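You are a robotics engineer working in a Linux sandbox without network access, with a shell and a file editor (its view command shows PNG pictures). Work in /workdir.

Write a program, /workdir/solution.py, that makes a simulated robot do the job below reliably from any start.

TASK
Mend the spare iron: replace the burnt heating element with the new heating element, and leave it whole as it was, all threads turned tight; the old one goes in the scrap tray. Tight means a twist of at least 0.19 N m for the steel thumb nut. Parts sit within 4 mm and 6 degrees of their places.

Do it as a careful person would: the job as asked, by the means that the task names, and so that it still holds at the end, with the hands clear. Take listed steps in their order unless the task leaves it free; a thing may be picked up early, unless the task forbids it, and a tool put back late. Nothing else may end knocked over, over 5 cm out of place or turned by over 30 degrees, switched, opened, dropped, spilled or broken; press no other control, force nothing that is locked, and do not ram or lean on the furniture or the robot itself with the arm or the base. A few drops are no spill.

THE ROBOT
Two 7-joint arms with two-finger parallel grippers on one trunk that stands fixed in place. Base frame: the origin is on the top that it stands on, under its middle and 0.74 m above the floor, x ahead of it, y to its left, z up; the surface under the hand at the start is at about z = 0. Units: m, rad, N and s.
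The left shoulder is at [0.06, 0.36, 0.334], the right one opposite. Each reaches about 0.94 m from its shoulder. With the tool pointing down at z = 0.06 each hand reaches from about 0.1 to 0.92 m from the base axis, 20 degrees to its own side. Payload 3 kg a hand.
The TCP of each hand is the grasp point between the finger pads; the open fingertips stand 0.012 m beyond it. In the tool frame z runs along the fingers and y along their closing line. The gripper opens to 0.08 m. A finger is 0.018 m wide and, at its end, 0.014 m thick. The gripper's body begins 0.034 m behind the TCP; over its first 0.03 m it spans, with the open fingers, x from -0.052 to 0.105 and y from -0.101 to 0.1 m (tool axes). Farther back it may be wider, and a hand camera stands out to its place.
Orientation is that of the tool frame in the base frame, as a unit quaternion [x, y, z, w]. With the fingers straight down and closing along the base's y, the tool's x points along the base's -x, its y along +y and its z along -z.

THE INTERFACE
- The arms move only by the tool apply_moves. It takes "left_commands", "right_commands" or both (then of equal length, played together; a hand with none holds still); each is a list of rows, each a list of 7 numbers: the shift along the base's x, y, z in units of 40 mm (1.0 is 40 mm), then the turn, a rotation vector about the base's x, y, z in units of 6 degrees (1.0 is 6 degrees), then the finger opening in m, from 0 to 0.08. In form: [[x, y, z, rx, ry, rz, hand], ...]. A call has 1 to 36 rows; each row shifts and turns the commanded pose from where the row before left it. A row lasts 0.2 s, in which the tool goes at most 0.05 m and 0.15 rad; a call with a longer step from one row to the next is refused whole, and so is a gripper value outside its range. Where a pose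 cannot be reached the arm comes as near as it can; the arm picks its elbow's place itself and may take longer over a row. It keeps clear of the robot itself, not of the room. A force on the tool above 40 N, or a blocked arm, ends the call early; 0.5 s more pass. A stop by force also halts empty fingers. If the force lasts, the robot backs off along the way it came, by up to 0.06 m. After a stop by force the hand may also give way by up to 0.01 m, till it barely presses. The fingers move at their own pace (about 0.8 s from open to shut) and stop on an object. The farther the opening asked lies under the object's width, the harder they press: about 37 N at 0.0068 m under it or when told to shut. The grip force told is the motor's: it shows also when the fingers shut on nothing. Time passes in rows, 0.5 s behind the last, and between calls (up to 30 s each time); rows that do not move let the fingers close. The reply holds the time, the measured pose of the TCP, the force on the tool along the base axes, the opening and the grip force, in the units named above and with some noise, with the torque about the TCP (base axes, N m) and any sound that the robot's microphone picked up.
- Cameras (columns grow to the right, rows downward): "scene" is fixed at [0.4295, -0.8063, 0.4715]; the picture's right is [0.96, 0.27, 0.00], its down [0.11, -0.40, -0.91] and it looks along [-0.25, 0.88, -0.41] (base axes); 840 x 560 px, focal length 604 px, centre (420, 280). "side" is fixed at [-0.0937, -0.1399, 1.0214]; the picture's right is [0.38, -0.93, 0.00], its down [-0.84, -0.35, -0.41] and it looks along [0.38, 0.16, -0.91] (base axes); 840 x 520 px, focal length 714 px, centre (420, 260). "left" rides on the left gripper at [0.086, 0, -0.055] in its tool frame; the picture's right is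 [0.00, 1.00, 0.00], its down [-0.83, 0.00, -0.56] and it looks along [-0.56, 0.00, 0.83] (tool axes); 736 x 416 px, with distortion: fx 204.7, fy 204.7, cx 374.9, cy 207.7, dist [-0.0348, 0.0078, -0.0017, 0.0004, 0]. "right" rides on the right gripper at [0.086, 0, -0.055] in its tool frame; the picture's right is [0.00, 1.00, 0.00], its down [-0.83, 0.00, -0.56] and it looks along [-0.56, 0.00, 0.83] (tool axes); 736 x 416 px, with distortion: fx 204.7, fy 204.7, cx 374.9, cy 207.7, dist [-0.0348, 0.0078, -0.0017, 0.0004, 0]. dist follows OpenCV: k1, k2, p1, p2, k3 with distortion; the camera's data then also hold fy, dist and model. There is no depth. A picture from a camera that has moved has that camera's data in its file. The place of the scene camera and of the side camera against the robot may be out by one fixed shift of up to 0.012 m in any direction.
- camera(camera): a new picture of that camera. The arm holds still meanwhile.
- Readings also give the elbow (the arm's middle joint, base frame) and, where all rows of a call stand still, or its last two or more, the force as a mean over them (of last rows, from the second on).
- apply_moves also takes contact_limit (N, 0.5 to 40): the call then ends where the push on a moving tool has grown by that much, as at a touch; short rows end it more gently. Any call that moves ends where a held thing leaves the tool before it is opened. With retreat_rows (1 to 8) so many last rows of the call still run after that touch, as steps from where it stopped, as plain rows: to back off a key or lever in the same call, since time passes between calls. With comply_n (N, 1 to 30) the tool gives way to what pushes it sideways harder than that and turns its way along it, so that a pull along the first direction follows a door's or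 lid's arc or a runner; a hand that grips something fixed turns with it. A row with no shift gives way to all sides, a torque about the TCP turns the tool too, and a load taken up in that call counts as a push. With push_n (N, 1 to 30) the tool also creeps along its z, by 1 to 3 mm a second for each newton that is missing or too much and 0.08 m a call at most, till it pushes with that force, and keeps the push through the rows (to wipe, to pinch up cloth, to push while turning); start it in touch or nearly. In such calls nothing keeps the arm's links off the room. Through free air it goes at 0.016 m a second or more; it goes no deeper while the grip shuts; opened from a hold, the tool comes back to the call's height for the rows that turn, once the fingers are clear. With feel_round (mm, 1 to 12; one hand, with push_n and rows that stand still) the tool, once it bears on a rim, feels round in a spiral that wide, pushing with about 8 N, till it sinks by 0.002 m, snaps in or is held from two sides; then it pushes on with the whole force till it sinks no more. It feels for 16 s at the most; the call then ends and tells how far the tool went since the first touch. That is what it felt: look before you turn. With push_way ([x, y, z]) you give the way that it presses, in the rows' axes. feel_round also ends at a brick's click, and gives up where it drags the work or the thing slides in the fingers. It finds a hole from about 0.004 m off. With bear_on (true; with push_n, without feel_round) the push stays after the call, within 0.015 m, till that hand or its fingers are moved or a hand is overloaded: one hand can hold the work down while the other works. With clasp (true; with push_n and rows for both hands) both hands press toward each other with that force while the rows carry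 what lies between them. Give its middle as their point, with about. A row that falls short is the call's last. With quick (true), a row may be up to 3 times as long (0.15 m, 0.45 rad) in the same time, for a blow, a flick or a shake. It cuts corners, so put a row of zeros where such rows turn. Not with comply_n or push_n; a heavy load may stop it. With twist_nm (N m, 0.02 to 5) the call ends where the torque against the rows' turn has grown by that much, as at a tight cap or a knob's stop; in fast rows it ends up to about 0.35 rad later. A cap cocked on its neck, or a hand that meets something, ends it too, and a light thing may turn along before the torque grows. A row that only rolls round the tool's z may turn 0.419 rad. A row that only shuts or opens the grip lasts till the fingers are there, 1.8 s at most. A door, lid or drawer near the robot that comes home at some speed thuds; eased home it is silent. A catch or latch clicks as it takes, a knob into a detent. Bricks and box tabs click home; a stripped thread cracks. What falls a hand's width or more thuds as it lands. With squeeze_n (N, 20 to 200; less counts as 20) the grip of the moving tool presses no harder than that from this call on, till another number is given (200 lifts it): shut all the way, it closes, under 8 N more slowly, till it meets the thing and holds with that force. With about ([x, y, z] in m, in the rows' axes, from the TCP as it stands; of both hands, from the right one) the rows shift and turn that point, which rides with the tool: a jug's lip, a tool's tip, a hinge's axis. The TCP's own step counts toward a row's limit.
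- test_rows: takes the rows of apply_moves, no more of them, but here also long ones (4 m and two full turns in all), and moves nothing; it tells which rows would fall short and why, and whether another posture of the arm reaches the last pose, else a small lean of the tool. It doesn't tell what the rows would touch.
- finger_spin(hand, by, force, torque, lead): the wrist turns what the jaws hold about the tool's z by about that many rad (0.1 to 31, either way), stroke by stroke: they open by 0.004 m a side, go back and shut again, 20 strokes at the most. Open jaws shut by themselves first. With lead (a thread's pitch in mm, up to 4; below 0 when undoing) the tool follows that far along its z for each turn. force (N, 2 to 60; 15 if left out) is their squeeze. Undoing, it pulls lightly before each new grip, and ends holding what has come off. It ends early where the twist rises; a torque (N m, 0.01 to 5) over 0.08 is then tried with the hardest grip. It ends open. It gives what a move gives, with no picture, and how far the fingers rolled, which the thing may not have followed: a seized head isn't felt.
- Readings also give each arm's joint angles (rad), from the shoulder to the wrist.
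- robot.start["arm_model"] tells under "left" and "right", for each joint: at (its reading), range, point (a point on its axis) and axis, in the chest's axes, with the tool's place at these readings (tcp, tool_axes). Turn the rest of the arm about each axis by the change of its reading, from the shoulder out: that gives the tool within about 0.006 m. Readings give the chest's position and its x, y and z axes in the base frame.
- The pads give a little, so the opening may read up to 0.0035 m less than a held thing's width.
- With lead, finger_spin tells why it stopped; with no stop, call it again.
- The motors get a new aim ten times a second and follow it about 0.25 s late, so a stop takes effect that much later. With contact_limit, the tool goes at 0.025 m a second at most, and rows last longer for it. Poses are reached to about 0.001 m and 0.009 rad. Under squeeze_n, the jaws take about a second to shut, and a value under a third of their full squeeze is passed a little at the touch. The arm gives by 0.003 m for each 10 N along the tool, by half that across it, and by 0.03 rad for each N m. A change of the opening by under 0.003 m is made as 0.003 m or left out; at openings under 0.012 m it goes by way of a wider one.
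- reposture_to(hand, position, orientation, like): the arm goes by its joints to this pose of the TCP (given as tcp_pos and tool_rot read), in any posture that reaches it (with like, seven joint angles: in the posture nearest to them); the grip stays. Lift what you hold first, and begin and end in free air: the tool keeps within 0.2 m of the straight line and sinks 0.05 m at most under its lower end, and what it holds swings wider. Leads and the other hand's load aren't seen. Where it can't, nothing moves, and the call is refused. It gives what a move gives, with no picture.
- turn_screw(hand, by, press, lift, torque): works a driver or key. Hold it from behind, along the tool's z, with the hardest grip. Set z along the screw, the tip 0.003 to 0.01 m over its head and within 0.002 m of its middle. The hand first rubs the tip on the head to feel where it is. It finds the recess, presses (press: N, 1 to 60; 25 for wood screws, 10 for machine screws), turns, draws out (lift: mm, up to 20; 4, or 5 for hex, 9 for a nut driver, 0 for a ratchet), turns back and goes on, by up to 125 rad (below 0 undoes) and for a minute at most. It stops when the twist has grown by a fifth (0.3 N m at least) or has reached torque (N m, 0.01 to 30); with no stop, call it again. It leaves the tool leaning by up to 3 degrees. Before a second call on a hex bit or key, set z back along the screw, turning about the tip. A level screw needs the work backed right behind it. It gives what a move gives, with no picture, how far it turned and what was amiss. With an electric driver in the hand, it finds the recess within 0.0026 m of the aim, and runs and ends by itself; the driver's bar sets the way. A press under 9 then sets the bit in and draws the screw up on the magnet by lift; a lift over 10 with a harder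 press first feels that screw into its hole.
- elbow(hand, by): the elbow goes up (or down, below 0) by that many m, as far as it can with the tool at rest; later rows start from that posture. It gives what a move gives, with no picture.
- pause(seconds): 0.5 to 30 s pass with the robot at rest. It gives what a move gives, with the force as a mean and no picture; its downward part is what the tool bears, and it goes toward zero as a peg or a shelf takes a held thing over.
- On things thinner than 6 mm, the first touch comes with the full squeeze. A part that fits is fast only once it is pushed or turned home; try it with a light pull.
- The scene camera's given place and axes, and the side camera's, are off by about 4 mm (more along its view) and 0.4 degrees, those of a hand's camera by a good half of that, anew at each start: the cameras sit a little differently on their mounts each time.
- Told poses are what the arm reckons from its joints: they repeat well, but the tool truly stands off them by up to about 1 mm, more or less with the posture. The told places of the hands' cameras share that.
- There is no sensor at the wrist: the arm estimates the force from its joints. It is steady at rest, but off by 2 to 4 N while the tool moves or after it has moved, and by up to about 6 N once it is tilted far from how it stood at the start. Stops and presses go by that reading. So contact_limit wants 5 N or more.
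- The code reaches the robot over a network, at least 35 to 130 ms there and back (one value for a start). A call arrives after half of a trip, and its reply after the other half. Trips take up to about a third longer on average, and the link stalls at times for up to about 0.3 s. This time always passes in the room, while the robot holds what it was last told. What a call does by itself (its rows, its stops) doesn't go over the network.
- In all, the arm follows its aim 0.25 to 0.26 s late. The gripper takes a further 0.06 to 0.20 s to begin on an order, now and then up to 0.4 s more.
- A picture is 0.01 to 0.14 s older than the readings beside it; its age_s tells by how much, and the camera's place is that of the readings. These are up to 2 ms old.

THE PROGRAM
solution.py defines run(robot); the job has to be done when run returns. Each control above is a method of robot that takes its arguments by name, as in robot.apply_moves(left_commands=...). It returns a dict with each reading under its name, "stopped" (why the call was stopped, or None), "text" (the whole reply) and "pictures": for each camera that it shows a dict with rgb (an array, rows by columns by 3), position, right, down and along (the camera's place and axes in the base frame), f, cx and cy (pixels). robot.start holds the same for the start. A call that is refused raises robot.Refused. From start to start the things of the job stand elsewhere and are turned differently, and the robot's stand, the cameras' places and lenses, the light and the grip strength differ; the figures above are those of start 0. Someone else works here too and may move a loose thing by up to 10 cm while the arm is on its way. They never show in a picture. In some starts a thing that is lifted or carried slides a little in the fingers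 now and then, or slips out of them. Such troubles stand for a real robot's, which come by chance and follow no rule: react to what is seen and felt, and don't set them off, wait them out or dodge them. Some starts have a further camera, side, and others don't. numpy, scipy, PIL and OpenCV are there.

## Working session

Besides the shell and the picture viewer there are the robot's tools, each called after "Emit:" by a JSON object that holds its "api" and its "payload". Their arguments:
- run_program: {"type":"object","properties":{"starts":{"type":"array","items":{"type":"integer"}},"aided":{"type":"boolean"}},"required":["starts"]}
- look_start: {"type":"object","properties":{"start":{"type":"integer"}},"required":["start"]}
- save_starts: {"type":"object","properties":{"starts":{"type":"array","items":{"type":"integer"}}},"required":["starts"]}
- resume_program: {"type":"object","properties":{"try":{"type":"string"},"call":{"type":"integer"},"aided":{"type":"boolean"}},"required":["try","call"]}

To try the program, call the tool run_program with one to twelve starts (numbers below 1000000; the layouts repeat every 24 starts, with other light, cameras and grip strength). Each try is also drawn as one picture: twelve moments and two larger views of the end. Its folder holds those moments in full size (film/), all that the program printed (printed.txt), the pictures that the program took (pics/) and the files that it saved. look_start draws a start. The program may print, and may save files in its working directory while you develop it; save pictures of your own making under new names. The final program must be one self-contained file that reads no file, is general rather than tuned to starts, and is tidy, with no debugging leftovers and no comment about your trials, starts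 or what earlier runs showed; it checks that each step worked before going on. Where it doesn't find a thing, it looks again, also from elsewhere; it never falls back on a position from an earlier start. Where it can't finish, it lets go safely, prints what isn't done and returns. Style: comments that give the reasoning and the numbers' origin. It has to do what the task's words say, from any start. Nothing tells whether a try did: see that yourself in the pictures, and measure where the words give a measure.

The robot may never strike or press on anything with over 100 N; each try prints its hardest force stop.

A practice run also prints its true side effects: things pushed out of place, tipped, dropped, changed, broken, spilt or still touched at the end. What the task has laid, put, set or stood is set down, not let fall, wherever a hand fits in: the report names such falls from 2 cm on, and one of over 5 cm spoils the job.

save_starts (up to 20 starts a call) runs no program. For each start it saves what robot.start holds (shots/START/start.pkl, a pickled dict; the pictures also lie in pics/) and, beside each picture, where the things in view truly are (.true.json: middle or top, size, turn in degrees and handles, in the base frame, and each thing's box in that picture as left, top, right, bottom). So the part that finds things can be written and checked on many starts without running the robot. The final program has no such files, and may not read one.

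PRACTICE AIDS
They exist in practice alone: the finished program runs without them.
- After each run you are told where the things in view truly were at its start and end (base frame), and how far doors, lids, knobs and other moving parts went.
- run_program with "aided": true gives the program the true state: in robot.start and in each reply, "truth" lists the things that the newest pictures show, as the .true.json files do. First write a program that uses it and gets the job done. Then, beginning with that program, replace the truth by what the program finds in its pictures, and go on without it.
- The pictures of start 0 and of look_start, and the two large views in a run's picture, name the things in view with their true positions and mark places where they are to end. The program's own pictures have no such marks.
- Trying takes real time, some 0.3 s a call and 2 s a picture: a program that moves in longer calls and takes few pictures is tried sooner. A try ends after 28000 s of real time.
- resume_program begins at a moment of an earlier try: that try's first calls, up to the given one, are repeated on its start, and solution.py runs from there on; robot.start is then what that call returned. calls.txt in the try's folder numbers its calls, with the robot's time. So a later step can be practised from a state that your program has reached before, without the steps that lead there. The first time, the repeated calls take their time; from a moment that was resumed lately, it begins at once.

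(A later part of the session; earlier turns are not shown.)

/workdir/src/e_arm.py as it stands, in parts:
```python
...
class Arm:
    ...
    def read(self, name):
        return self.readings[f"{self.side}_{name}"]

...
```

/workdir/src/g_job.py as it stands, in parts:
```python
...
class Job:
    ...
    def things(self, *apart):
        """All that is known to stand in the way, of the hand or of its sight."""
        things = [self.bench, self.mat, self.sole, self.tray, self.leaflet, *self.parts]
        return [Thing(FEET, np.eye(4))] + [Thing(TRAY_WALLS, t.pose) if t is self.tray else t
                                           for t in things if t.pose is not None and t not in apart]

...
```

```bash
cd /workdir; sed -n 1,330p src/g_job.py
```

```text
# ---------------------------------------------------------------------------
# The job.
# ---------------------------------------------------------------------------

# An arm that is not needed waits folded at its own side, the elbow behind it.
RESTING = np.array([-0.5, -0.55, -0.45, 2.8, -0.3, 0.88, 0.0])
# A shoulder bulges along its second joint's axis. The left wrist works close by
# the right shoulder, so that goes on to turn its bulge out of the way.
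RESTS = {"left": [RESTING], "right": [RESTING, np.array([0.6, -0.83, -1.27, 2.54, -0.89, 1.12, 0.57])]}
# Where an arm takes up its work. On the way between the two the hand rises by
# 0.1 m, so both lie low enough to keep the wrist under the shelf.
READY = {"left": shift(0.3, 0.0, 0.22) @ DOWN, "right": shift(0.33, -0.14, 0.22) @ DOWN}
SURE = 0.35        # the match from which a thing counts as seen; true fits give 0.6 to 0.95
THREAD = 0.006     # a nut takes the thread this far over its seat; the pitch is 1 mm
TIGHT = 0.25       # N m: the task's 0.19, and room for the noise of the wrist's estimate
# What can slide between the pads, in the tool's axes: along and about x, y and
# z. Slides are looked for in hops of that kind; most go down as well.
IN_HAND = np.r_[0.004, 0.0005, 0.004, np.radians([1.5, 8, 3])]
SLIDES = [np.r_[x, 0, z, np.radians([0, lean, roll])] for z in (0, 0.004)
          for x, lean, roll in ((0, 0, 0), (0.003, 0, 0), (-0.003, 0, 0), (0, 5, 0), (0, -5, 0), (0, 0, 4), (0, 0, -4))]
SLIDES.append(np.r_[0, 0, -0.004, 0, 0, 0])
# Slack of a thing that may lie on anything, and of one that was seen a moment
# ago: the hand's told place is off by up to 1 mm, more or less with the posture.
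LOOSE = np.r_[0.05, 0.05, 0.004, np.radians([5, 5, 20])]
SETTLED = np.r_[0.001, 0.001, 0.0002, np.radians([0.1, 0.1, 0.5])]
# What a part may lie on: the bench, the tray's floor, the mat or the spare part
# board, the sole, and the cover when laid aside and when in its place.
LEVELS = (0.0, 0.004, 0.008, 0.018, 0.034, 0.052)
# How much room the hand is to have: to things and to the bench top in m, and to
# its joints' limits in rad. The last resorts are BARE for what is in hand, and
# GRAZING for what is to be taken: the hand is drawn a little large, and goes by feel.
AMPLE, FAIR, SCANT = (0.007, 0.001, 0.17), (0.0045, 0.0, 0.09), (0.002, 0.0, 0.02)
BARE, GRAZING = (0.001, -0.003, 0.01), (-0.0015, 0.0, 0.01)
# The bores leave the studs about 1 mm of play. A part that catches is tried
# once more as it is then seen to sit, and then one and two plays aside.
RETRIES = [np.zeros(3)] * 2 + [*ring(0, 0, 0, 0.001, count=5), *ring(0, 0, 0, -0.002, count=7)]


def misfit(part, pose):
    """How far any point of a part is from where it would be at a pose."""
    # A nut is round, so only its axis counts.
    points = np.outer((0.122, 0.147), UP) if part.shape is NUT else part.shape.probes
    return np.linalg.norm(carry(part.pose, points) - carry(pose, points), axis=1).max()


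class Job:
    def __init__(self, robot):
        self.nuts, self.handle, self.cover, self.burnt, self.new = make_parts()
        self.parts = [*self.nuts, self.handle, self.cover, self.burnt, self.new]
        self.mat, self.sole = Part("mat", MAT), Part("sole", SOLE)
        self.tray, self.leaflet = Part("scrap tray", TRAY), Part("leaflet", LEAFLET)
        self.bench = Thing(ROOM, None)
        self.start, readings = robot.start, dict(robot.start)
        self.left, self.right = (Arm(robot, side, readings, [self.bench, self.leaflet]) for side in ("left", "right"))
        self.arm = None       # only one arm is over the bench at a time
        self.patience = 15    # how often a thing may go astray before the job is given up

    def parking(self):
        return parking_spots(self.left, self.bench.pose[:3, 3])

    def things(self, *apart):
        """All that is known to stand in the way, of the hand or of its sight."""
        things = [self.bench, self.mat, self.sole, self.tray, self.leaflet, *self.parts]
        return [Thing(FEET, np.eye(4))] + [Thing(TRAY_WALLS, t.pose) if t is self.tray else t
                                           for t in things if t.pose is not None and t not in apart]

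    def seated(self):
        return [p for p in self.parts if p.pose is not None and misfit(p, self.sole.pose @ p.seat) < 0.008]

    # -- Moving about --------------------------------------------------------

    def way_to(self, *goals):
        """A path to the first of the goals that the hand can get to, or None."""
        arm = self.arm
        paths = (route(arm, arm.pose, goal, self.things(arm.part), load=arm.load) for goal in goals)
        return next(filter(None, paths), None)

    def travel(self, *goals):
        """Goes to one of the goals, if need be by way of where the arm takes up its work."""
        arm, ready = self.arm, READY[self.arm.side]
        path = not arm.flipped and self.way_to(*goals)
        if not path:
            arm.follow(self.way_to(ready))
            if arm.flipped:
                arm.reposture(arm.chain.posture(ready))
            path = self.way_to(*goals)
        if not path:
            raise Trouble(f"the {arm.side} hand has no clear way to {goals[0][:3, 3].round(3)}")
        arm.follow(path)

    def rest(self, arm):
        if arm is self.arm:
            self.travel(READY[arm.side])
            self.arm = None
        for angles in RESTS[arm.side]:
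            arm.reposture(angles)

    def wake(self, arm):
        """Sends the other arm to rest and brings this one over the bench."""
        if arm is not self.arm:
            self.rest(self.right if arm is self.left else self.left)
            for angles in RESTS[arm.side][:-1] + [arm.chain.posture(READY[arm.side])]:
                arm.reposture(angles)
            self.arm = arm
        if not arm.calibrated and self.sole.pose is not None:
            self.calibrate()

    # -- Looking -------------------------------------------------------------

    def outlooks(self, point, heights=(0.24,), yaws=(0, -70, 70, -140, 140)):
        """Pictures of a point from each side that the hand can get to."""
        for yaw in yaws:
            poses = [shift(*point[:2], z) @ turn(z=yaw) @ shift(-back, aside) @ DOWN
                     for back in (0.0, 0.07, -0.05, 0.14) for z in heights for aside in (0, 0.08, -0.08)]
            path = self.way_to(*(pose for pose in poses if clearance(self.arm.hand(pose), self.things(self.arm.part)) > 0.015))
            if path:
                self.arm.follow(path)
                yield self.arm.view()

    def tour(self, thing, span):
        """Pictures of where a thing was, and then of places farther afield, with their
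        offsets: from where the hand is, then from all round. The thing is lost if they run out."""
        middle = thing.middle
        for offset in (np.zeros(3), *ring(0, 0, 0, 1.5 * span, count=6)):
            for view in itertools.chain([self.arm.view()], self.outlooks(middle + offset)):
                yield offset, view
        raise Trouble(f"the {thing.name} is nowhere to be seen")

    def sightings(self, thing, span, guesses, earlier=()):
        """Looks for a thing within span of the guesses. Gives each picture that shows it, and sets its pose."""
        for offset, view in self.tour(thing, span):
            moved = [Thing(guess.shape, pose_of(offset) @ guess.pose, guess.slack) for guess in guesses]
            found = search([*earlier, view], moved, span, self.things(thing))
            if found.match > SURE + 0.1:
                thing.pose = found.pose
                yield view

    def glimpses(self, nut):
        """The same for a nut. First it is taken to be where it was; failing that it
        is looked for from afar, as a speck. No speck is given more than twice."""
        yield self.arm.view()
        given = np.empty((0, 3))
        for _, view in self.tour(nut, 0.15):
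            for speck in view.specks(self.arm.pose[:3, 3], self.things(nut, self.mat)):
                x, y, _ = speck - self.bench.pose[:3, 3]
                # The bolts of the robot's own feet look much like nuts.
                if (BENCH_X[0] < x < BENCH_X[1] and BENCH_Y[0] < y < BENCH_Y[1] and FEET.distance(speck) > 0.05
                        and np.sum(np.linalg.norm(given - speck, axis=1) < 0.02) < 2):
                    given, sight = np.vstack([given, speck]), speck - view.pose[:3, 3]
                    nut.pose = pose_of(speck + sight * nut.shape.radius / 2 / sight[2] - nut.shape.middle)
                    yield view

    def find(self, thing, span, guesses, earlier=()):
        return next(self.sightings(thing, span, guesses, earlier))

    def find_part(self, part):
        """Finds a part that may lie any way up, on anything. Two looks from close by,
        from other sides, have to bear out the first; they also tell the height."""
        guesses = [Thing(part.shape, part.pose, LOOSE)]
        guesses += [guess for z in LEVELS[1::2] for way in part.lyings(z, LOOSE) for guess in way]
        for view in self.glimpses(part) if part.shape is NUT else self.sightings(part, 0.15, guesses):
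            yaws = sorted(range(-150, 91, 30), key=lambda yaw: abs(abs(yaw - yaw_of(self.arm.pose @ DOWN)) - 45))
            heights = part.middle[2] + min(4 * part.shape.radius, 0.11) + np.array([0.0, 0.04, 0.09, 0.14])
            views = [view, *itertools.islice(self.outlooks(part.middle, heights, yaws), 2)][-2:]
            sight = part.middle - view.pose[:3, 3]
            ways = [way for z in LEVELS for slack in (FLAT, LOOSE) for way in part.lyings(z, slack, sight)]
            fits = [search(views, way, 0.012, self.things(part), tries=3)
                    for way in ways + [[Thing(part.shape, part.pose, LOOSE)]]]
            # More freedom always fits a little better, so it has to be clearly better.
            best = max(fits, key=lambda thing: thing.match + 0.03 * (thing.slack is FLAT))
            if best.match > SURE + 0.2:
                part.pose = best.pose
                return

    def track(self, thing, views, slack=None):
        """Refits a thing to the views. The newest has to bear it out alone."""
        others = self.things(thing)
        check = Thing(thing.shape, thing.pose, thing.slack if slack is None else slack)
        fit(views[-1:], [check], others)
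        if check.seen < 1500 * thing.shape.radius:     # too little of it shows to tell
            return
        if check.match < SURE or misfit(thing, check.pose) > 0.01:
            raise Astray(thing, "is not where it was")
        thing.pose = check.pose
        if len(views) > 1:
            fit(views, [thing], others, reaches=(3, 2, 2))

    def round_views(self, yaws):
        """Pictures of the iron from several sides, from just over the nuts."""
        views = []
        for yaw in yaws:
            self.travel(*(shift(*self.sole.pose[:2, 3], 0.19) @ shift(*aside) @ turn(z=yaw * self.arm.chain.side) @ DOWN
                          for aside in ((0, 0), (0.02, 0.05), (0.03, 0.09), (-0.04, 0))))
            views.append(self.arm.view())
        return views

    def calibrate(self):
        """Turning the hand over the iron tells the camera's error on its mount
        from the iron's place: the first turns with the hand, the second stays."""
        views = self.round_views((0, -90, -180))
        iron = [self.mat, self.sole] + [p for p in self.seated() if p is not self.burnt]
        on_mat = [inverse(self.mat.pose) @ thing.pose for thing in iron]
        fit(views, [self.mat], self.things(self.mat), reaches=(12, 9, 6, 4, 3), mount=True)
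        for thing, pose in zip(iron, on_mat):
            thing.pose = self.mat.pose @ pose
        fit(views, iron, reaches=(4, 3, 2, 2), mount=True)
        if self.mat.match < 0.5:
            raise Trouble(f"the {self.arm.side} camera's pictures of the mat don't agree")
        self.arm.calibrated = True

    def survey(self):
        first = self.left.view(self.start["pictures"]["left"])
        # Back and down first: that takes the forearms away from the shelf.
        for arm in (self.left, self.right):
            x, y, _ = arm.pose[:3, 3]
            arm.play(between(arm.pose, shift(max(x - 0.08, 0.36), y, 0.29) @ DOWN))
        self.wake(self.left)
        self.travel(shift(z=0.05) @ READY["left"])
        self.mat.pose = shift(0.3, -0.05)
        view = self.find(self.mat, 0.18, spun(self.mat, 90))
        # The mat looks the same both ways round; the cover's outline does not.
        ways = [Thing(COVER, self.mat.pose @ turn(z=yaw), FLAT) for yaw in (0, 180)]
        for way in ways:
            fit([view], [way], [Thing(HANDLE, way.pose)])
        self.mat.pose = self.mat.pose @ turn(z=0 if ways[0].match > ways[1].match else 180)
        for thing in (self.sole, *self.nuts, self.handle, self.cover, self.burnt):
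            thing.pose = self.mat.pose @ thing.seat
        self.bench.pose = pose_of(self.mat.pose[:3, 3])
        self.calibrate()
        self.burnt.pose = self.sole.pose
        self.travel(self.bench.pose @ shift(z=0.26) @ DOWN)
        # The leaflet stands behind the mat, the tray to its left, the spare to its right.
        self.leaflet.pose = self.bench.pose @ shift(x=0.28)
        self.find(self.leaflet, 0.18, spun(self.leaflet, 15), [first])
        self.tray.pose = self.bench.pose @ shift(0.05, 0.3)
        self.find(self.tray, 0.15, spun(self.tray, 90))
        self.travel(*(shift(0.34, self.bench.pose[1, 3] - y, 0.22) @ turn(z=-30) @ DOWN for y in (0.17, 0.14, 0.1)))
        self.new.pose = self.bench.pose @ shift(0.05, -0.26, LEVELS[2]) @ self.new.upright
        self.find_part(self.new)

    def recover(self, thing):
        """Backs off and finds a thing that has gone astray."""
        arm = self.arm
        if not arm.part:
            arm.jaws(min(arm.read("gripper_width") + 0.018, 0.08))
        arm.feel(shift(z=np.clip(0.21 - arm.pose[2, 3], 0.0, 0.1)) @ arm.pose, limit=15)
        iron = [self.sole, *self.seated()]
        if thing in iron:
            if arm.part:     # it would hide the iron
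                self.bring(arm.part, self.asides(arm.part), 0.015)
            # The whole iron may have been moved. Its uppermost wide part shows best where to.
            lead = self.cover if self.cover in iron else self.sole
            before = lead.pose
            self.find(lead, 0.12, spun(lead, 60))
            for other in iron:
                if other is not lead:
                    other.pose = lead.pose @ inverse(before) @ other.pose
            self.look_over(self.sole)
        if thing is self.tray:
            self.find(thing, 0.15, spun(thing, 90))
        elif thing is not self.sole:
            self.find_part(thing)

    def persist(self, step, *arguments):
        """Does a step, and finds again whatever turns out to have moved."""
        while True:
            try:
                return step(*arguments)
            except Astray as astray:
                self.patience -= 1
                if self.patience < 0:
                    raise Trouble(f"{astray}, after too many mishaps") from None
                thing = astray.thing
            self.persist(self.recover, thing)

    # -- Planning ------------------------------------------------------------

    def above(self, part, pose):
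        """The pose, straight up from this one, from which a part can go sideways."""
        on_iron = np.linalg.norm((carry(pose, part.shape.middle) - self.sole.middle)[:2]) < 0.07
        rise = max(STUD_TOP + 0.018 - Thing(part.shape, pose).bottom, 0.03) if on_iron else 0.05
        return shift(z=rise) @ pose

    def leaving(self, part, pose):
        """Where the hand goes once it has let go. From under the handle's bar,
        a finger can only come out backwards."""
        return pose @ shift(z=-0.05) if part is self.handle else shift(z=0.04) @ pose

    def workable(self, arm, part, pose, grip, ease):
        """Whether the open hand can go down to a part at a pose, with that much room."""
        room, floor, spare = ease
        low = pose @ grip.pose
        if arm.hand(low, grip.opening).bottom < floor:
            return False
        high = self.above(part, pose) @ grip.pose
        return (all(arm.chain.can_follow([step], spare) for step in (low, high, self.leaving(part, low)))
                and all(clearance(arm.hand(step, grip.opening), self.things(part), room) >= room
                        for step in [low] + between(low, high, stride=0.02)))

    def choose(self, arm, part, start, grip, goals, *eases):
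        """The first of the goals to which a part in this grip can be carried."""
        load = Thing(part.shape, inverse(grip.pose))
        for ease, (base, seat) in itertools.product(eases, goals):
            pose = base.pose @ seat
            if self.workable(arm, part, pose, grip, ease) and route(
                    arm, start, self.above(part, pose) @ grip.pose, self.things(part), grip.width, load):
                return base, seat
        return None

    def asides(self, part, seats=None):
        """The places on the bench where a part can be laid just now."""
        return [(self.bench, seat) for seat in (part.asides if seats is None else seats)
                if clearance(Thing(part.shape, self.bench.pose @ seat), self.things(part)) > 0.003]

    def free_spots(self, part):
        """The five roomiest spots of the parking that lie 5 cm apart, at all yaws."""
        origin, spots = self.bench.pose[:3, 3], []
        room = room_at(self.parking[:, None] + 0.01 * UP, [self.tray, *self.things(part)], origin)
        for spot in self.parking[np.argsort(-room)]:
            if all(np.linalg.norm(spot - other) > 0.05 for other in spots):
                spots.append(spot)
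        return [pose_of(spot - origin) @ turn(z=yaw) for spot in spots[:5] for yaw in range(-180, 180, 45)]

    def stopovers(self, part, grip, goals):
        """Places where a part in this grip can be laid, for a better grip to take it on."""
        base, seat = goals[0]
        better = [(arm, other) for arm in (self.left, self.right) for other in part.grips
                  if self.workable(arm, part, base.pose @ seat, other, SCANT)]
```

```bash
cd /workdir; sed -n 331,650p src/g_job.py
```

```text
        def useful(seat):
            pose = self.bench.pose @ seat
            return misfit(part, pose) > 0.02 and any(self.workable(arm, part, pose, other, FAIR) for arm, other in better)

        seats = [seat for seat in part.asides if useful(seat)]
        if part.shape is not ELEMENT:
            # A fallen part is stood up in stages, each with a less slanting grip than the last.
            better += [(self.left, other) for other in part.makeshifts if other.slant < grip.slant - 15]
            for tilt in (tilt for tilt in part.tilts if tilt >= 0 and abs(grip.slant - tilt) < 75):
                lying = part.tipped(grip, tilt)
                spots = [spot for spot in self.free_spots(part) if useful(spot @ lying)]
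                # Where the hand can't lean all the way, the part's weight does the rest.
                for short in np.sign(grip.slant - tilt) * np.array([0, 8, 12, 16]):
                    seats += [spot @ part.tipped(grip, tilt + short) for spot in spots]
        return self.asides(part, seats)

    def plan(self, part, goals):
        """An arm and a grip with which a part can be both taken and put."""
        both = (self.left, self.right)
        # Only the elements have stopovers on the right hand's side.
        for direct, eases, arms in ((True, (AMPLE, SCANT), both),
                                    (False, (AMPLE, SCANT), both if part.shape is ELEMENT else both[:1]),
                                    (False, (GRAZING,), both)):
            grips = part.grips if direct else part.grips + part.makeshifts
            for grip, ease, arm in itertools.product(grips, eases, arms):
                high = self.above(part, part.pose) @ grip.pose
                if (self.workable(arm, part, part.pose, grip, ease)
                        and route(arm, READY[arm.side], high, self.things(), grip.opening)
                        and self.choose(arm, part, high, grip, goals if direct else self.stopovers(part, grip, goals), ease)):
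                    return arm, grip
        raise Astray(part, "can be taken by neither hand as it seems to lie")

    # -- Taking and putting --------------------------------------------------

    def reach_round(self, part, grip):
        """Brings the open fingers round a part, looking at each stage of the way."""
        arm = self.arm
        arm.jaws(grip.opening)
        self.travel(shift(z=0.05) @ part.pose @ grip.pose)
        arm.prepare(part.pose @ grip.pose)
        views = [arm.view()]
        self.track(part, views)
        arm.move(shift(z=0.03) @ part.pose @ grip.pose)
        if arm.feel(part.pose @ grip.pose) and arm.pose[2, 3] > (part.pose @ grip.pose)[2, 3] + 0.003:
            raise Astray(part, "is in the fingers' way")
        self.track(part, views + [arm.view()])
        if np.linalg.norm(pose_gap(arm.pose, part.pose @ grip.pose)[:2]) > 0.0005:
            arm.play([at_height(part.pose @ grip.pose, arm.pose[2, 3])])

    def lift(self, part, grip):
        """Shuts the fingers on a part and lifts it clear."""
        arm = self.arm
        arm.part, arm.grip, arm.load = part, grip, Thing(part.shape, inverse(grip.pose))
        arm.jaws(0.0)
        arm.move(self.above(part, part.pose) @ grip.pose, stride=0.012)
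        self.weigh()

    def weigh(self):
        """Looks at how the part sits in the fingers; gives the picture."""
        arm = self.arm
        view = arm.view()
        # Too little shows of a nut that is held aslant, and it is only going to a stopover.
        if arm.part.shape is NUT and arm.grip in arm.part.makeshifts:
            return view
        inside, shape, before = [view.from_tool()], arm.load.shape, arm.load.pose
        still = Thing(shape, before, IN_HAND * [1, 1, 1, 0.05, 0.05, 1], np.zeros(3))
        fit(inside, [still])
        slid = climb(inside, Thing(shape, before, IN_HAND, np.zeros(3)), SLIDES)
        if slid.match < SURE + 0.25:
            turned = [Thing(shape, turn(*angle * axis) @ before, IN_HAND, np.zeros(3))
                      for angle in sorted(range(-45, 46, 5), key=abs) for axis in np.eye(3)]
            far = climb(inside, search(inside, turned, 0.02, plane=np.eye(3)[::2]), SLIDES)
            slid = far if far.match > slid.match else slid
        # Of so many fits one is always a little better, so it has to be clearly better.
        load = slid if slid.match > still.match + 0.05 else still
        if load.match < SURE:
            raise Trouble(f"the {arm.part.name} can't be made out in the fingers")
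        arm.load = load
        arm.part.pose = arm.pose @ load.pose
        return view

    def set_down(self, base, seat):
        """Lowers the held part till it touches; tells whether that was where it should."""
        arm = self.arm
        home = base.pose @ seat @ inverse(arm.load.pose)
        # On the bench it may come to rest on the spare part board, or a nut may have slid unseen.
        spare = 0.003 + LEVELS[2] * (base is self.bench)
        if not arm.feel(shift(z=spare) @ home):
            arm.feel(shift(z=-0.003) @ home, 0.001)
        return arm.pose[2, 3] < home[2, 3] + spare + 0.001

    def slip_on(self, seat):
        """Lowers the held part into the iron; tells whether its grip let it get there.
        It is never pressed while it catches: that would twist it in the fingers."""
        arm, part, goal = self.arm, self.arm.part, self.sole.pose @ seat
        entry = part.entry - seat[2, 3]
        # The height to go to, the stride, and the touch. It goes slowly past the studs' tips
        # and the shoulders 15 mm under them, and at the end. On the studs it rubs a little.
        stages = ((entry + 0.008, 0.005, 6), (max(entry - 0.019, -0.001), 0.001, 6), (0.008, 0.004, 9), (-0.001, 0.001, 9))

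        def left():
            return arm.pose[2, 3] - (goal @ inverse(arm.load.pose))[2, 3]

        for aside in RETRIES:
            for rise, stride, limit in stages:
                if left() > rise + 0.003:
                    self.weigh()
                    home = pose_of(aside) @ goal @ inverse(arm.load.pose)
                    arm.move(at_height(home, arm.pose[2, 3]))
                    if not self.workable(arm, part, goal, arm.hold, BARE):
                        return False
                    if arm.feel(shift(z=rise) @ home, stride, limit):
                        break
            if left() < 0.002:
                return True
            arm.move(shift(z=0.005) @ arm.pose)
        arm.move(at_height(arm.pose, (self.above(part, goal) @ arm.hold.pose)[2, 3]), stride=0.012)
        raise Astray(self.sole, f"does not take the {part.name}")

    def put(self, goals):
        """Carries the held part to one of its goals, or else to a stopover, and lets go once it rests there."""
        arm, part, grip = self.arm, self.arm.part, self.arm.hold
        direct = arm.grip in part.grips and self.choose(arm, part, arm.pose, grip, goals, AMPLE, SCANT, BARE)
        choice = direct or self.choose(arm, part, arm.pose, grip, self.stopovers(part, grip, goals), AMPLE, SCANT, BARE)
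        if not choice:     # so it is laid down anyhow, by an upright hand, and taken anew
            seats = [spot @ shift(z=z) @ part.tipped(grip, grip.slant) for z in (0, 0.006, 0.012) for spot in self.free_spots(part)]
            choice = self.choose(arm, part, arm.pose, grip, self.asides(part, seats), BARE)
        if not choice:
            raise Trouble(f"the {part.name} can't be set down as it sits in the fingers")
        base, seat = choice
        self.travel(self.above(part, base.pose @ seat) @ grip.pose)
        arm.prepare(base.pose @ seat @ grip.pose)
        view = self.weigh()
        if base is self.sole and self.cover in self.seated():
            self.track(self.cover, [view], SETTLED)
        if base is not self.bench:
            self.track(base, [view], SETTLED)
        goal = base.pose @ seat
        if not self.workable(arm, part, goal, arm.hold, BARE):
            return     # it has slid on the way, so the place has to be chosen anew
        high = self.above(part, goal) @ arm.hold.pose
        arm.move(high)
        if not (self.slip_on(seat) if base is self.sole else self.set_down(base, seat)):
            arm.move(at_height(arm.pose, high[2, 3]), stride=0.012)
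            self.weigh()
            return
        arm.forget()
        arm.jaws(grip.opening)
        arm.move(self.leaving(part, arm.pose))
        part.pose = goal
        if direct:
            self.track(part, [arm.view()])
        else:
            self.find_part(part)

    def bring(self, part, goals, near):
        """Gets a part to within near of one of its goals: seats on a base."""
        for _ in range(16):
            if self.arm.part:
                self.put(goals)
            elif min(misfit(part, base.pose @ seat) for base, seat in goals) < near:
                return
            else:
                arm, grip = self.plan(part, goals)
                self.wake(arm)
                self.reach_round(part, grip)
                self.lift(part, grip)
        raise Trouble(f"the {part.name} does not go where it belongs")

    # -- The nuts ------------------------------------------------------------

    def rise(self, nut):
        return nut.pose[2, 3] - self.sole.pose[2, 3]

    def stroke(self, nut, way, torque, look):
        """Turns a nut on (way 1) or off (-1) by one sweep of the wrist; tells
        by how many rad, and why it stopped short."""
        arm = self.arm
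        views = [arm.view()] if look else []
        if arm.sweep(1) + arm.sweep(-1) < 1.2:
            arm.set_elbow()
        back = arm.sweep(-way)
        upright = turn(z=yaw_of(arm.pose @ DOWN) + way * np.degrees(back)) @ DOWN
        arm.play(between(arm.pose, pose_of((nut.pose @ nut.grips[0].pose)[:3, 3]) @ upright, -way * back))
        if look:
            # The two ends of the sweep show it from two sides, which gives its height.
            found = Thing(NUT, nut.pose, nut.slack + np.r_[0, 0, 0.003, 0, 0, 0])
            fit(views + [arm.view()], [found], self.things(nut))
            if found.match < SURE:
                raise Astray(nut, "is not between the fingers")
            nut.pose = found.pose
        angle = max(arm.sweep(way), 0.8)
        stopped = arm.call("finger_spin", hand=arm.side, by=way * angle, lead=way, torque=torque)
        if not stopped:
            nut.pose = at_height(nut.pose, np.clip(nut.pose[2, 3] - way * 0.001 * angle / (2 * np.pi), -0.001, THREAD + 0.001))
        return angle, stopped

    def unscrew(self, nut):
        """Undoes a nut, if it is on its stud, and ends holding it."""
        if nut not in self.seated():
            return
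        arm, grip = self.plan(nut, self.asides(nut))
        self.wake(arm)
        self.reach_round(nut, grip)
        idle = 0.0
        for count in range(60):     # its six turns take about twenty strokes
            look = count % 4 == 3
            angle, stopped = self.stroke(nut, -1, 0.6, look)
            # Off its thread, a nut may still hang on the stud and not be felt to be
            # free. Once it is seen at the thread's end, two more turns make sure.
            idle = idle + angle if (look or idle) and self.rise(nut) > THREAD - 0.0004 else 0.0
            if "come off" in stopped or idle > 4 * np.pi:
                nut.pose = arm.pose @ inverse(grip.pose)
                self.lift(nut, grip)
                return
        raise Trouble(f"the {nut.name} does not come off")

    def tighten(self, nut):
        """Runs a nut down its stud; tells whether it has come tight on its seat."""
        if nut not in self.seated():
            return False
        arm, grip = self.plan(nut, [(self.sole, nut.seat @ turn(z=yaw_of(nut.pose)))])
        self.wake(arm)
        self.reach_round(nut, grip)
        stops = 0
        for count in range(60):
            # One stop could be a chance reading; it has to hold at a second try.
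            stopped = self.stroke(nut, 1, TIGHT, stops or count % 4 == 3)[1]
            stops = stops + 1 if "torque asked for" in stopped else 0
            if stops == 2 or (count > 16 and self.rise(nut) > THREAD - 0.001):
                break
        arm.jaws(grip.opening)
        arm.move(shift(z=0.04) @ arm.pose)
        self.track(nut, [arm.view()])
        return stops == 2 and self.rise(nut) < 0.002

    def fasten(self, nut):
        on_thread = [(self.sole, shift(z=THREAD) @ nut.seat @ turn(z=yaw)) for yaw in (0, -90, 90, 180)]
        for _ in range(3):
            self.persist(self.bring, nut, on_thread, 0.003)
            if self.persist(self.tighten, nut):
                return
            # It has not taken the thread, or has jammed on it: off, and on again.
            self.persist(self.unscrew, nut)
        raise Trouble(f"the {nut.name} does not come tight")

    # -- The whole job -------------------------------------------------------

    def look_over(self, *things):
        """Finds exactly where things of the iron are."""
        self.wake(self.left)
        views = self.round_views((-90, 0))
        for thing in things:
            self.track(thing, views)

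    def take_apart(self):
        # The tray leaves an element 25 mm to spare on every side.
        scrap = [(self.tray, turn(z=yaw) @ shift(x, y, LEVELS[1]) @ self.burnt.upright)
                 for yaw in (0, 180) for x in (0, -0.012, 0.012) for y in (0, -0.012, 0.012)]
        aside = [self.cover, self.handle, *self.nuts[::-1]]
        hands = [self.left.hand(pose @ self.burnt.grips[0].pose) for pose in (self.burnt.pose, self.tray.pose @ scrap[0][1])]
        allot_parking(aside, self.parking, self.things(*aside), hands + [self.tray], self.bench.pose[:3, 3])
        for part in aside[::-1]:
            if part in self.nuts:
                self.persist(self.unscrew, part)
            self.persist(self.bring, part, self.asides(part), 0.015)
        self.persist(self.bring, self.burnt, scrap, 0.015)

    def put_together(self):
        for part in (self.new, self.cover, self.handle, *self.nuts[::-1]):
            self.persist(self.look_over, self.sole)
            if part in self.nuts:
                self.fasten(part)
            else:
                self.persist(self.bring, part, [(self.sole, part.seat)], 0.004)
        # Drawing one end of the handle down may have eased the nut at the other.
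        if not self.persist(self.tighten, self.nuts[1]):
            raise Trouble(f"the {self.nuts[1].name} is not tight")
        # The handle and the nuts can only sit that low if all that is under them is home.
        self.persist(self.look_over, self.sole, self.handle, *self.nuts)
        for part in (self.handle, *self.nuts):
            if misfit(part, self.sole.pose @ part.seat) > 0.004:
                raise Trouble(f"the {part.name} does not sit in its place")

    def mend(self):
        self.survey()
        self.take_apart()
        self.put_together()
        self.rest(self.arm)

    def let_go(self):
        """Sets down what is held, in its place aside or else on whatever is under it, and backs off."""
        arm = self.arm
        if arm.part:
            with contextlib.suppress(Trouble):
                self.put(self.asides(arm.part))
        if arm.part:
            with contextlib.suppress(Trouble):
                arm.feel(at_height(arm.pose, 0.015))
        arm.forget()
        arm.jaws(min(arm.read("gripper_width") + 0.018, 0.08))
        arm.feel(at_height(arm.pose, max(arm.pose[2, 3], 0.2)))


def run(robot):
    job = Job(robot)
    try:
        job.mend()
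    except Trouble as trouble:
        print(f"The iron is not mended: {trouble}.")
        if job.arm:
            with contextlib.suppress(Trouble):
                job.let_go()
```

```bash
cd /workdir; cat dev/dry5.py; cat dev/t55.py; cat dev/ed.py; sed -n 1,80p dev/dry.py
```

```text
# dry test of parked parts that someone has moved: python3 dry5.py first last [repeats]
import dry as D,sys,time,os
from dry import *
def setup(i):
    R,j=make(i);j.survey()
    aside=[j.cover,j.handle,*j.nuts[::-1]]
    hands=[j.left.hand(p@j.burnt.grips[0].pose) for p in (j.burnt.pose,j.tray.pose@shift(z=.004)@j.burnt.upright)]
    allot_parking(aside,j.parking,j.things(*aside),hands+[j.tray],j.bench.pose[:3,3])
    return R,j,aside,dict(R.q)
def case(S,i,k,n,go=True):
    R,j,aside,q=S;rng=np.random.default_rng([i,k,n]);part=aside[k]
    R.q.update(q)
    for a in (j.left,j.right): a.forget();a.readings.update(R.upd(a.side))
    j.arm=j.left
    for m,p in enumerate(aside): p.pose=j.bench.pose@p.asides[0] if m>=k else j.sole.pose@p.seat
    j.burnt.pose=j.tray.pose@shift(z=.004)@j.burnt.upright;j.new.pose=j.sole.pose
    home=part.pose
    for _ in range(100):
        a=rng.uniform(0,2*np.pi);d=rng.uniform(.04,.1);part.pose=shift(d*np.cos(a),d*np.sin(a))@home
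        if clearance(part,j.things(part)+[j.tray])>float(os.environ.get('C',.01)) and carry(part.pose,part.shape.probes)[:,1].max()-j.bench.pose[1,3]<.6:break
    p=part.middle.round(3);t0=time.time();j.out.clear()
    goals=[(j.sole,shift(z=THREAD*(k>1))@part.seat@turn(z=y)) for y in ((0,-90,90,180) if k>1 else (0,))]
    if not go: return j,part,goals
    try: j.bring(part,goals,.004);res='ok'
    except Trouble as e:
        res='FAIL '+str(e)[-40:]+f' wall {j.bench.pose[0,3]+.41-p[0]:.3f} leaf {p[1]-j.leaflet.pose[1,3]-.21:.3f}'
    print((i,k,n),part.name,p[:2],' '.join(j.out),res,f'cpu {time.time()-t0:.0f}',flush=True)
if __name__=='__main__':
    for i in range(int(sys.argv[1]),int(sys.argv[2])):
        S=setup(i)
        for k in range(4):
            for n in range(int(sys.argv[3])): case(S,i,k,n)
from dry5 import *
import collections
src=open('t46.py').read();exec(src[src.index('def why'):src.index('if __name__')],globals())
np.set_printoptions(precision=3,suppress=True,linewidth=200)
for i,k,n in ((15,3,2),(8,2,2),(10,0,0)):
    S=setup(i);j,part,goals=case(S,i,k,n,False);gs=part.grips+part.makeshifts;arm=j.left
    w=[why(j,arm,part,part.pose,g,SCANT) for g in gs];ok=[i for i,x in enumerate(w) if x=='OK']
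    print(part.name,part.middle,'parked',[carry(j.bench.pose@p.asides[0],p.shape.middle)[:2] for p in S[2]],'wall',j.bench.pose[0,3]+.41)
    for sl in (0,20,40):print('  ',sl,dict(collections.Counter(x for x,g in zip(w,gs) if round(g.slant)==sl)))
    for i in ok[:2]:
        g=gs[i];so=j.stopovers(part,g,goals);high=j.above(part,part.pose)@g.pose
        load=Thing(part.shape,inverse(g.pose))
        print('  ',i,len(so),'start room',arm.chain.room(arm.chain.posture(high))[7:],clearance(arm.hand(high,g.width),j.things(part)),clearance(Thing(part.shape,high@load.pose),j.things(part)),'toready',bool(route(arm,high,READY['left'],j.things(part),g.width,load)))
import re
def sub(f,a,b,n=1):
    p='/workdir/src/'+f;s=open(p).read();assert s.count(a)==n,(f,a[:60],s.count(a));open(p,'w').write(s.replace(a,b))
def span(f,a,z,b):
    p='/workdir/src/'+f;s=open(p).read();i=s.index(a);j=s.index(z,i) if z else len(s);open(p,'w').write(s[:i]+b+s[j:])
import sys,glob,time,traceback
sys.path.insert(0,'/workdir/dev')
from geo import start,things
exec(''.join(open(f).read() for f in sorted(glob.glob('/workdir/src/[a-z]_*.py'))),globals())
T=lambda t:pose_of((*t['centre'][:2],0))@turn(z=t['yaw']+90)
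def jac(c,q):
    tool,p,a=c.place(q);return tool,np.hstack([np.cross(a,tool[:3,3]-p),a]).T
def reach(c,angles,pose):
    low=np.array([-2.86,-1.73,-2.86,.1,-2.86,-.58,c.low[6]]);high=np.array([2.86,1.73,2.86,3.04,2.86,3.12,c.high[6]])
    for _ in range(15):
        tool,J=jac(c,angles);gap=pose_gap(tool,pose)
        if np.abs(gap).max()<0.0005: return angles
        for _ in range(2):
            step=J.T@np.linalg.solve(J@J.T+1e-4*np.eye(6),gap)
            stuck=(angles+step<low)|(angles+step>high)
            if not stuck.any():break
            J[:,stuck]=0
        angles=angles+step.clip(-.3,.3)
VERB=False
def WHY(s,h,c,q,P):
    r=getattr(s.job,h).chain.room(q);s.worst=np.minimum(getattr(s,'worst',r),r);a,b,_=c.swing(c.place(q)[1])
    if VERB and (r[8]+MAST_ROOM<0.088 or r[7]+HEADROOM<0.078 or a<3 or r[9]<-.003 or r[10]<-.003) and getattr(s,'lastn',0)!=s.n:
        s.lastn=s.n
        print('   ',s.n,h,P[:3,3].round(3),'yaw',round(yaw_of(P@DOWN)),'tilt',round(180-tilt_of(P)),'sh %.0f tall %.0f mast %.0f head %.0f swing %.0f/%.0f'%(r[9]*1000,r[10]*1000,1000*(r[8]+MAST_ROOM),1000*(r[7]+HEADROOM),a,b),'>'.join(f.name for f in traceback.extract_stack()[3:-2]),s.job.out[-1:])
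class Fake:
    class Refused(Exception):pass
    def __init__(s,i):
        s.start=start(i);s.st={k:v for k,v in s.start.items() if k not in('pictures','arm_model')}
        s.ch={h:Chain(s.start['arm_model'][h],np.array(s.start['chest position']),[]) for h in('left','right')}
        s.q={h:np.array(s.st[h+'_joint angles']) for h in s.ch}; s.spins=[];s.mast=1;s.rows=0;s.n=0;s.head=1;s.el=0;s.rp=0;s.drift=0;s.low=99
        for h in s.ch: s.upd(h)
    def upd(s,h):
        P=s.ch[h].place(s.q[h])[0];s.st[h+'_tcp_pos']=P[:3,3].tolist();s.st[h+'_tool_rot']=Rotation.from_matrix(P[:3,:3]).as_quat().tolist();s.st[h+'_joint angles']=s.q[h].tolist()
        s.st['stopped']=None;return dict(s.st)
    def apply_moves(s,**k):
        h='left' if 'left_commands' in k else 'right';rows=k[h+'_commands'];assert 0<len(rows)<=36,len(rows)
        c=s.ch[h];P=c.place(s.q[h])[0];s.n+=1
        for r in rows:
            r=np.array(r);d=np.r_[r[:3]*.04,np.radians(r[3:6]*6)];assert np.linalg.norm(d[:3])<=.05 and np.linalg.norm(d[3:])<=.15,d
            P=nudged(P,d,P[:3,3]);q=reach(c,s.q[h],P);s.rows+=1
            if q is None: print('    short',h,P[:3,3].round(3),round(yaw_of(P)),s.q[h].round(2));break
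            s.q[h]=q
            if s.n>2:
                WHY(s,h,c,q,P);s.mast=min(s.mast,c.room(q)[8]+MAST_ROOM);s.head=min(s.head,c.room(q)[7]+HEADROOM);a,b,_=c.swing(c.place(q)[1]);s.drift=max(s.drift,abs(a-b));s.low=min(s.low,a)
        s.st[h+'_gripper_width']=max(rows[-1][6],max([a.grip.width for a in(s.job.left,s.job.right) if a.part and a.side==h]+[0]))
        return s.upd(h)
    def elbow(s,hand,by):
        s.el+=1;c=s.ch[hand];P,p,_=c.place(s.q[hand]);w=c.swing(p)[1]
        qs=[q for q in (c.posture(P,s.q[hand],extra=e) for e in np.arange(-18,19,1.5) if w+e>0) if q is not None]
        s.q[hand]=min(qs,key=lambda q:abs(c.place(q)[1][3,2]-p[3,2]-by));return s.upd(hand)
    def reposture_to(s,hand,position,orientation,like):
        s.rp+=1;s.q[hand]=np.array(like);return s.upd(hand)
    def finger_spin(s,hand,by,**k):
        c=s.ch[hand];P=c.place(s.q[hand])[0]
        for k in np.linspace(0,1,12): s.q[hand]=reach(c,s.q[hand],P@pose_of(rotvec=k*by*UP))
        s.spins.append(round(abs(by),1))
        r=s.upd(hand);r['stopped']=None if len(s.spins)%5<3 else 'it has come off' if by<0 else 'torque asked for'
        if by>0: s.job.nuts[int(P[1,3]<s.job.sole.pose[1,3])].pose[2,3]=0
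        return r#;return r
    def camera(s,camera): return {'pictures':{camera:s.start['pictures'][camera]}}
def make(i,moved={}):
    th=things(i);R=Fake(i);j=R.job=Job(R)
    tr={'mat':pose_of(np.array([*th['iron cover']['centre'][:2],0])-[0,.003,0]),'scrap tray':T(th['scrap tray']),'leaflet':T(th['spare iron leaflet']),
        'new element':T(th['heating element'])@shift(z=0.008)@j.new.upright}
    for k,v in moved.items(): tr[k]=v(tr[k])
    def find(thing,*a,**k): thing.pose=tr[thing.name];return j.arm.view()
    def find_part(part):
        if part.name in tr: part.pose=tr.pop(part.name);return
        t=tilt_of(part.pose);up=part.pose[2,:3]
        if part.shape is NUT: part.pose=part.pose@turn(z=np.degrees(np.arctan2(up[1],up[0])));up=part.pose[2,:3]
        up=max((carry(turn(y=a),UP) for a in part.tilts),key=lambda u:u@up)
        part.pose=part.laid(part.pose,up);j.out.append(f'[{t:.0f}>{tilt_of(part.pose):.0f}]')
    j.find_part=find_part;j.find=find;j.rise=lambda n:0;globals()['search']=lambda v,g,*a,**k:g[0] if setattr(g[0],'match',float(g[0].pose is j.new.pose)) is None else 0;j.track=lambda *a,**k:None;j.weigh=lambda *a:None;j.tr=tr
    def ffit(views,ths,*a,**k):
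        for t in ths:t.match=0.9-abs(yaw_of(t.pose))/1000
    globals()['fit']=ffit
    plan=j.plan;j.out=[]
    def p(part,*a,**k):
        t=time.time();r=plan(part,*a,**k);j.out.append(f"{part.name[0]}:{r[0].side[0]}{(part.grips+part.makeshifts).index(r[1])}"+(f"({time.time()-t:.0f}s)" if time.time()-t>3 else ''));return r
    j.plan=p
```

```bash
cd /workdir/dev; sed -n '/^def why/,/^if __name__/p' t46.py; cat > t56.py <<'E'
from dry5 import *
import collections
src=open('t46.py').read();exec(src[src.index('def why'):src.index('if __name__')],globals())
np.set_printoptions(precision=3,suppress=True,linewidth=200)
for i in range(24):
    th=things(i);print(i,np.round(th['scrap tray']['centre'][:2],3),round(th['scrap tray']['yaw']),np.round(th['iron cover']['centre'][:2],3))
E
OMP_NUM_THREADS=1 python3 t56.py
```

```text
def why(j,arm,part,pose,grip,ease):
    room,floor,spare=ease;low=pose@grip.pose
    if arm.hand(low,grip.opening).bottom<floor:return 'floor'
    high=j.above(part,pose)@grip.pose
    for nm,step in (('low',low),('high',high),('leave',j.leaving(part,low))):
        a=arm.chain.posture(step)
        if a is None:return 'noik'
        rm=arm.chain.room(a)-np.repeat([spare,.004],(7,4))
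        if rm.min()<0:return ['q1','q2','q3','q4','q5','q6','q7','shelf','mast','shoulder','tall'][rm.argmin()]
    for step in [low]+between(low,high,stride=.02):
        for t in j.things(part):
            if clearance(arm.hand(step,grip.opening),[t],room)<room:return getattr(t,'name','room')
    if pose is part.pose and not route(arm,READY[arm.side],high,j.things(),grip.opening):return 'route'
    return 'OK'
if __name__=='__main__':
0 [0.274 0.247] -108 [ 0.235 -0.047]
1 [0.246 0.166] -86 [ 0.235 -0.097]
2 [0.343 0.261] -111 [ 0.285 -0.047]
3 [0.29  0.199] -89 [ 0.235 -0.097]
4 [0.263 0.222] -85 [ 0.235 -0.047]
5 [0.396 0.179] -84 [ 0.335 -0.097]
6 [0.381 0.261] -96 [ 0.335 -0.047]
7 [0.347 0.156] -91 [ 0.235 -0.147]
8 [0.268 0.196] -79 [ 0.235 -0.097]
9 [0.279 0.185] -89 [ 0.235 -0.097]
10 [0.316 0.186] -105 [ 0.235 -0.097]
11 [0.304 0.215] -89 [ 0.235 -0.097]
12 [0.325 0.269] -101 [ 0.235 -0.047]
13 [0.267 0.233] -105 [ 0.235 -0.047]
14 [0.332 0.21 ] -80 [ 0.285 -0.097]
15 [0.327 0.27 ] -92 [ 0.285 -0.047]
16 [0.401 0.241] -77 [ 0.335 -0.047]
17 [0.355 0.269] -88 [ 0.285 -0.047]
18 [0.387 0.322] -95 [0.335 0.003]
19 [0.274 0.255] -88 [ 0.235 -0.047]
20 [0.368 0.173] -94 [ 0.285 -0.097]
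21 [0.273 0.218] -82 [ 0.235 -0.047]
22 [0.347 0.203] -84 [ 0.285 -0.097]
23 [0.342 0.197] -101 [ 0.285 -0.097]
```

```bash
cd /workdir/dev; (OMP_NUM_THREADS=1 timeout 560 python3 dry6.py 0 12 > d1.txt &  OMP_NUM_THREADS=1 timeout 560 python3 dry6.py 12 24 > d2.txt; wait); grep -h FAIL d1.txt d2.txt; cat d1.txt d2.txt | wc -l
```

```text
1 tray 0 [0.149 0.159] [-0.09  0.26] 4  FAIL nt can be taken by neither hand as it seems to lie cpu 3
2 tray 0 [0.339 0.319] [0.05 0.37] -21  FAIL nt can be taken by neither hand as it seems to lie cpu 4
4 tray 0 [0.232 0.265] [-0.    0.32] 5  FAIL nt can be taken by neither hand as it seems to lie cpu 4
10 tray 1 [0.256 0.262] [0.02 0.36] -15  FAIL nt can be taken by neither hand as it seems to lie cpu 3
21 tray 0 [0.232 0.24 ] [-0.    0.29] 8  FAIL nt can be taken by neither hand as it seems to lie cpu 4
96
```

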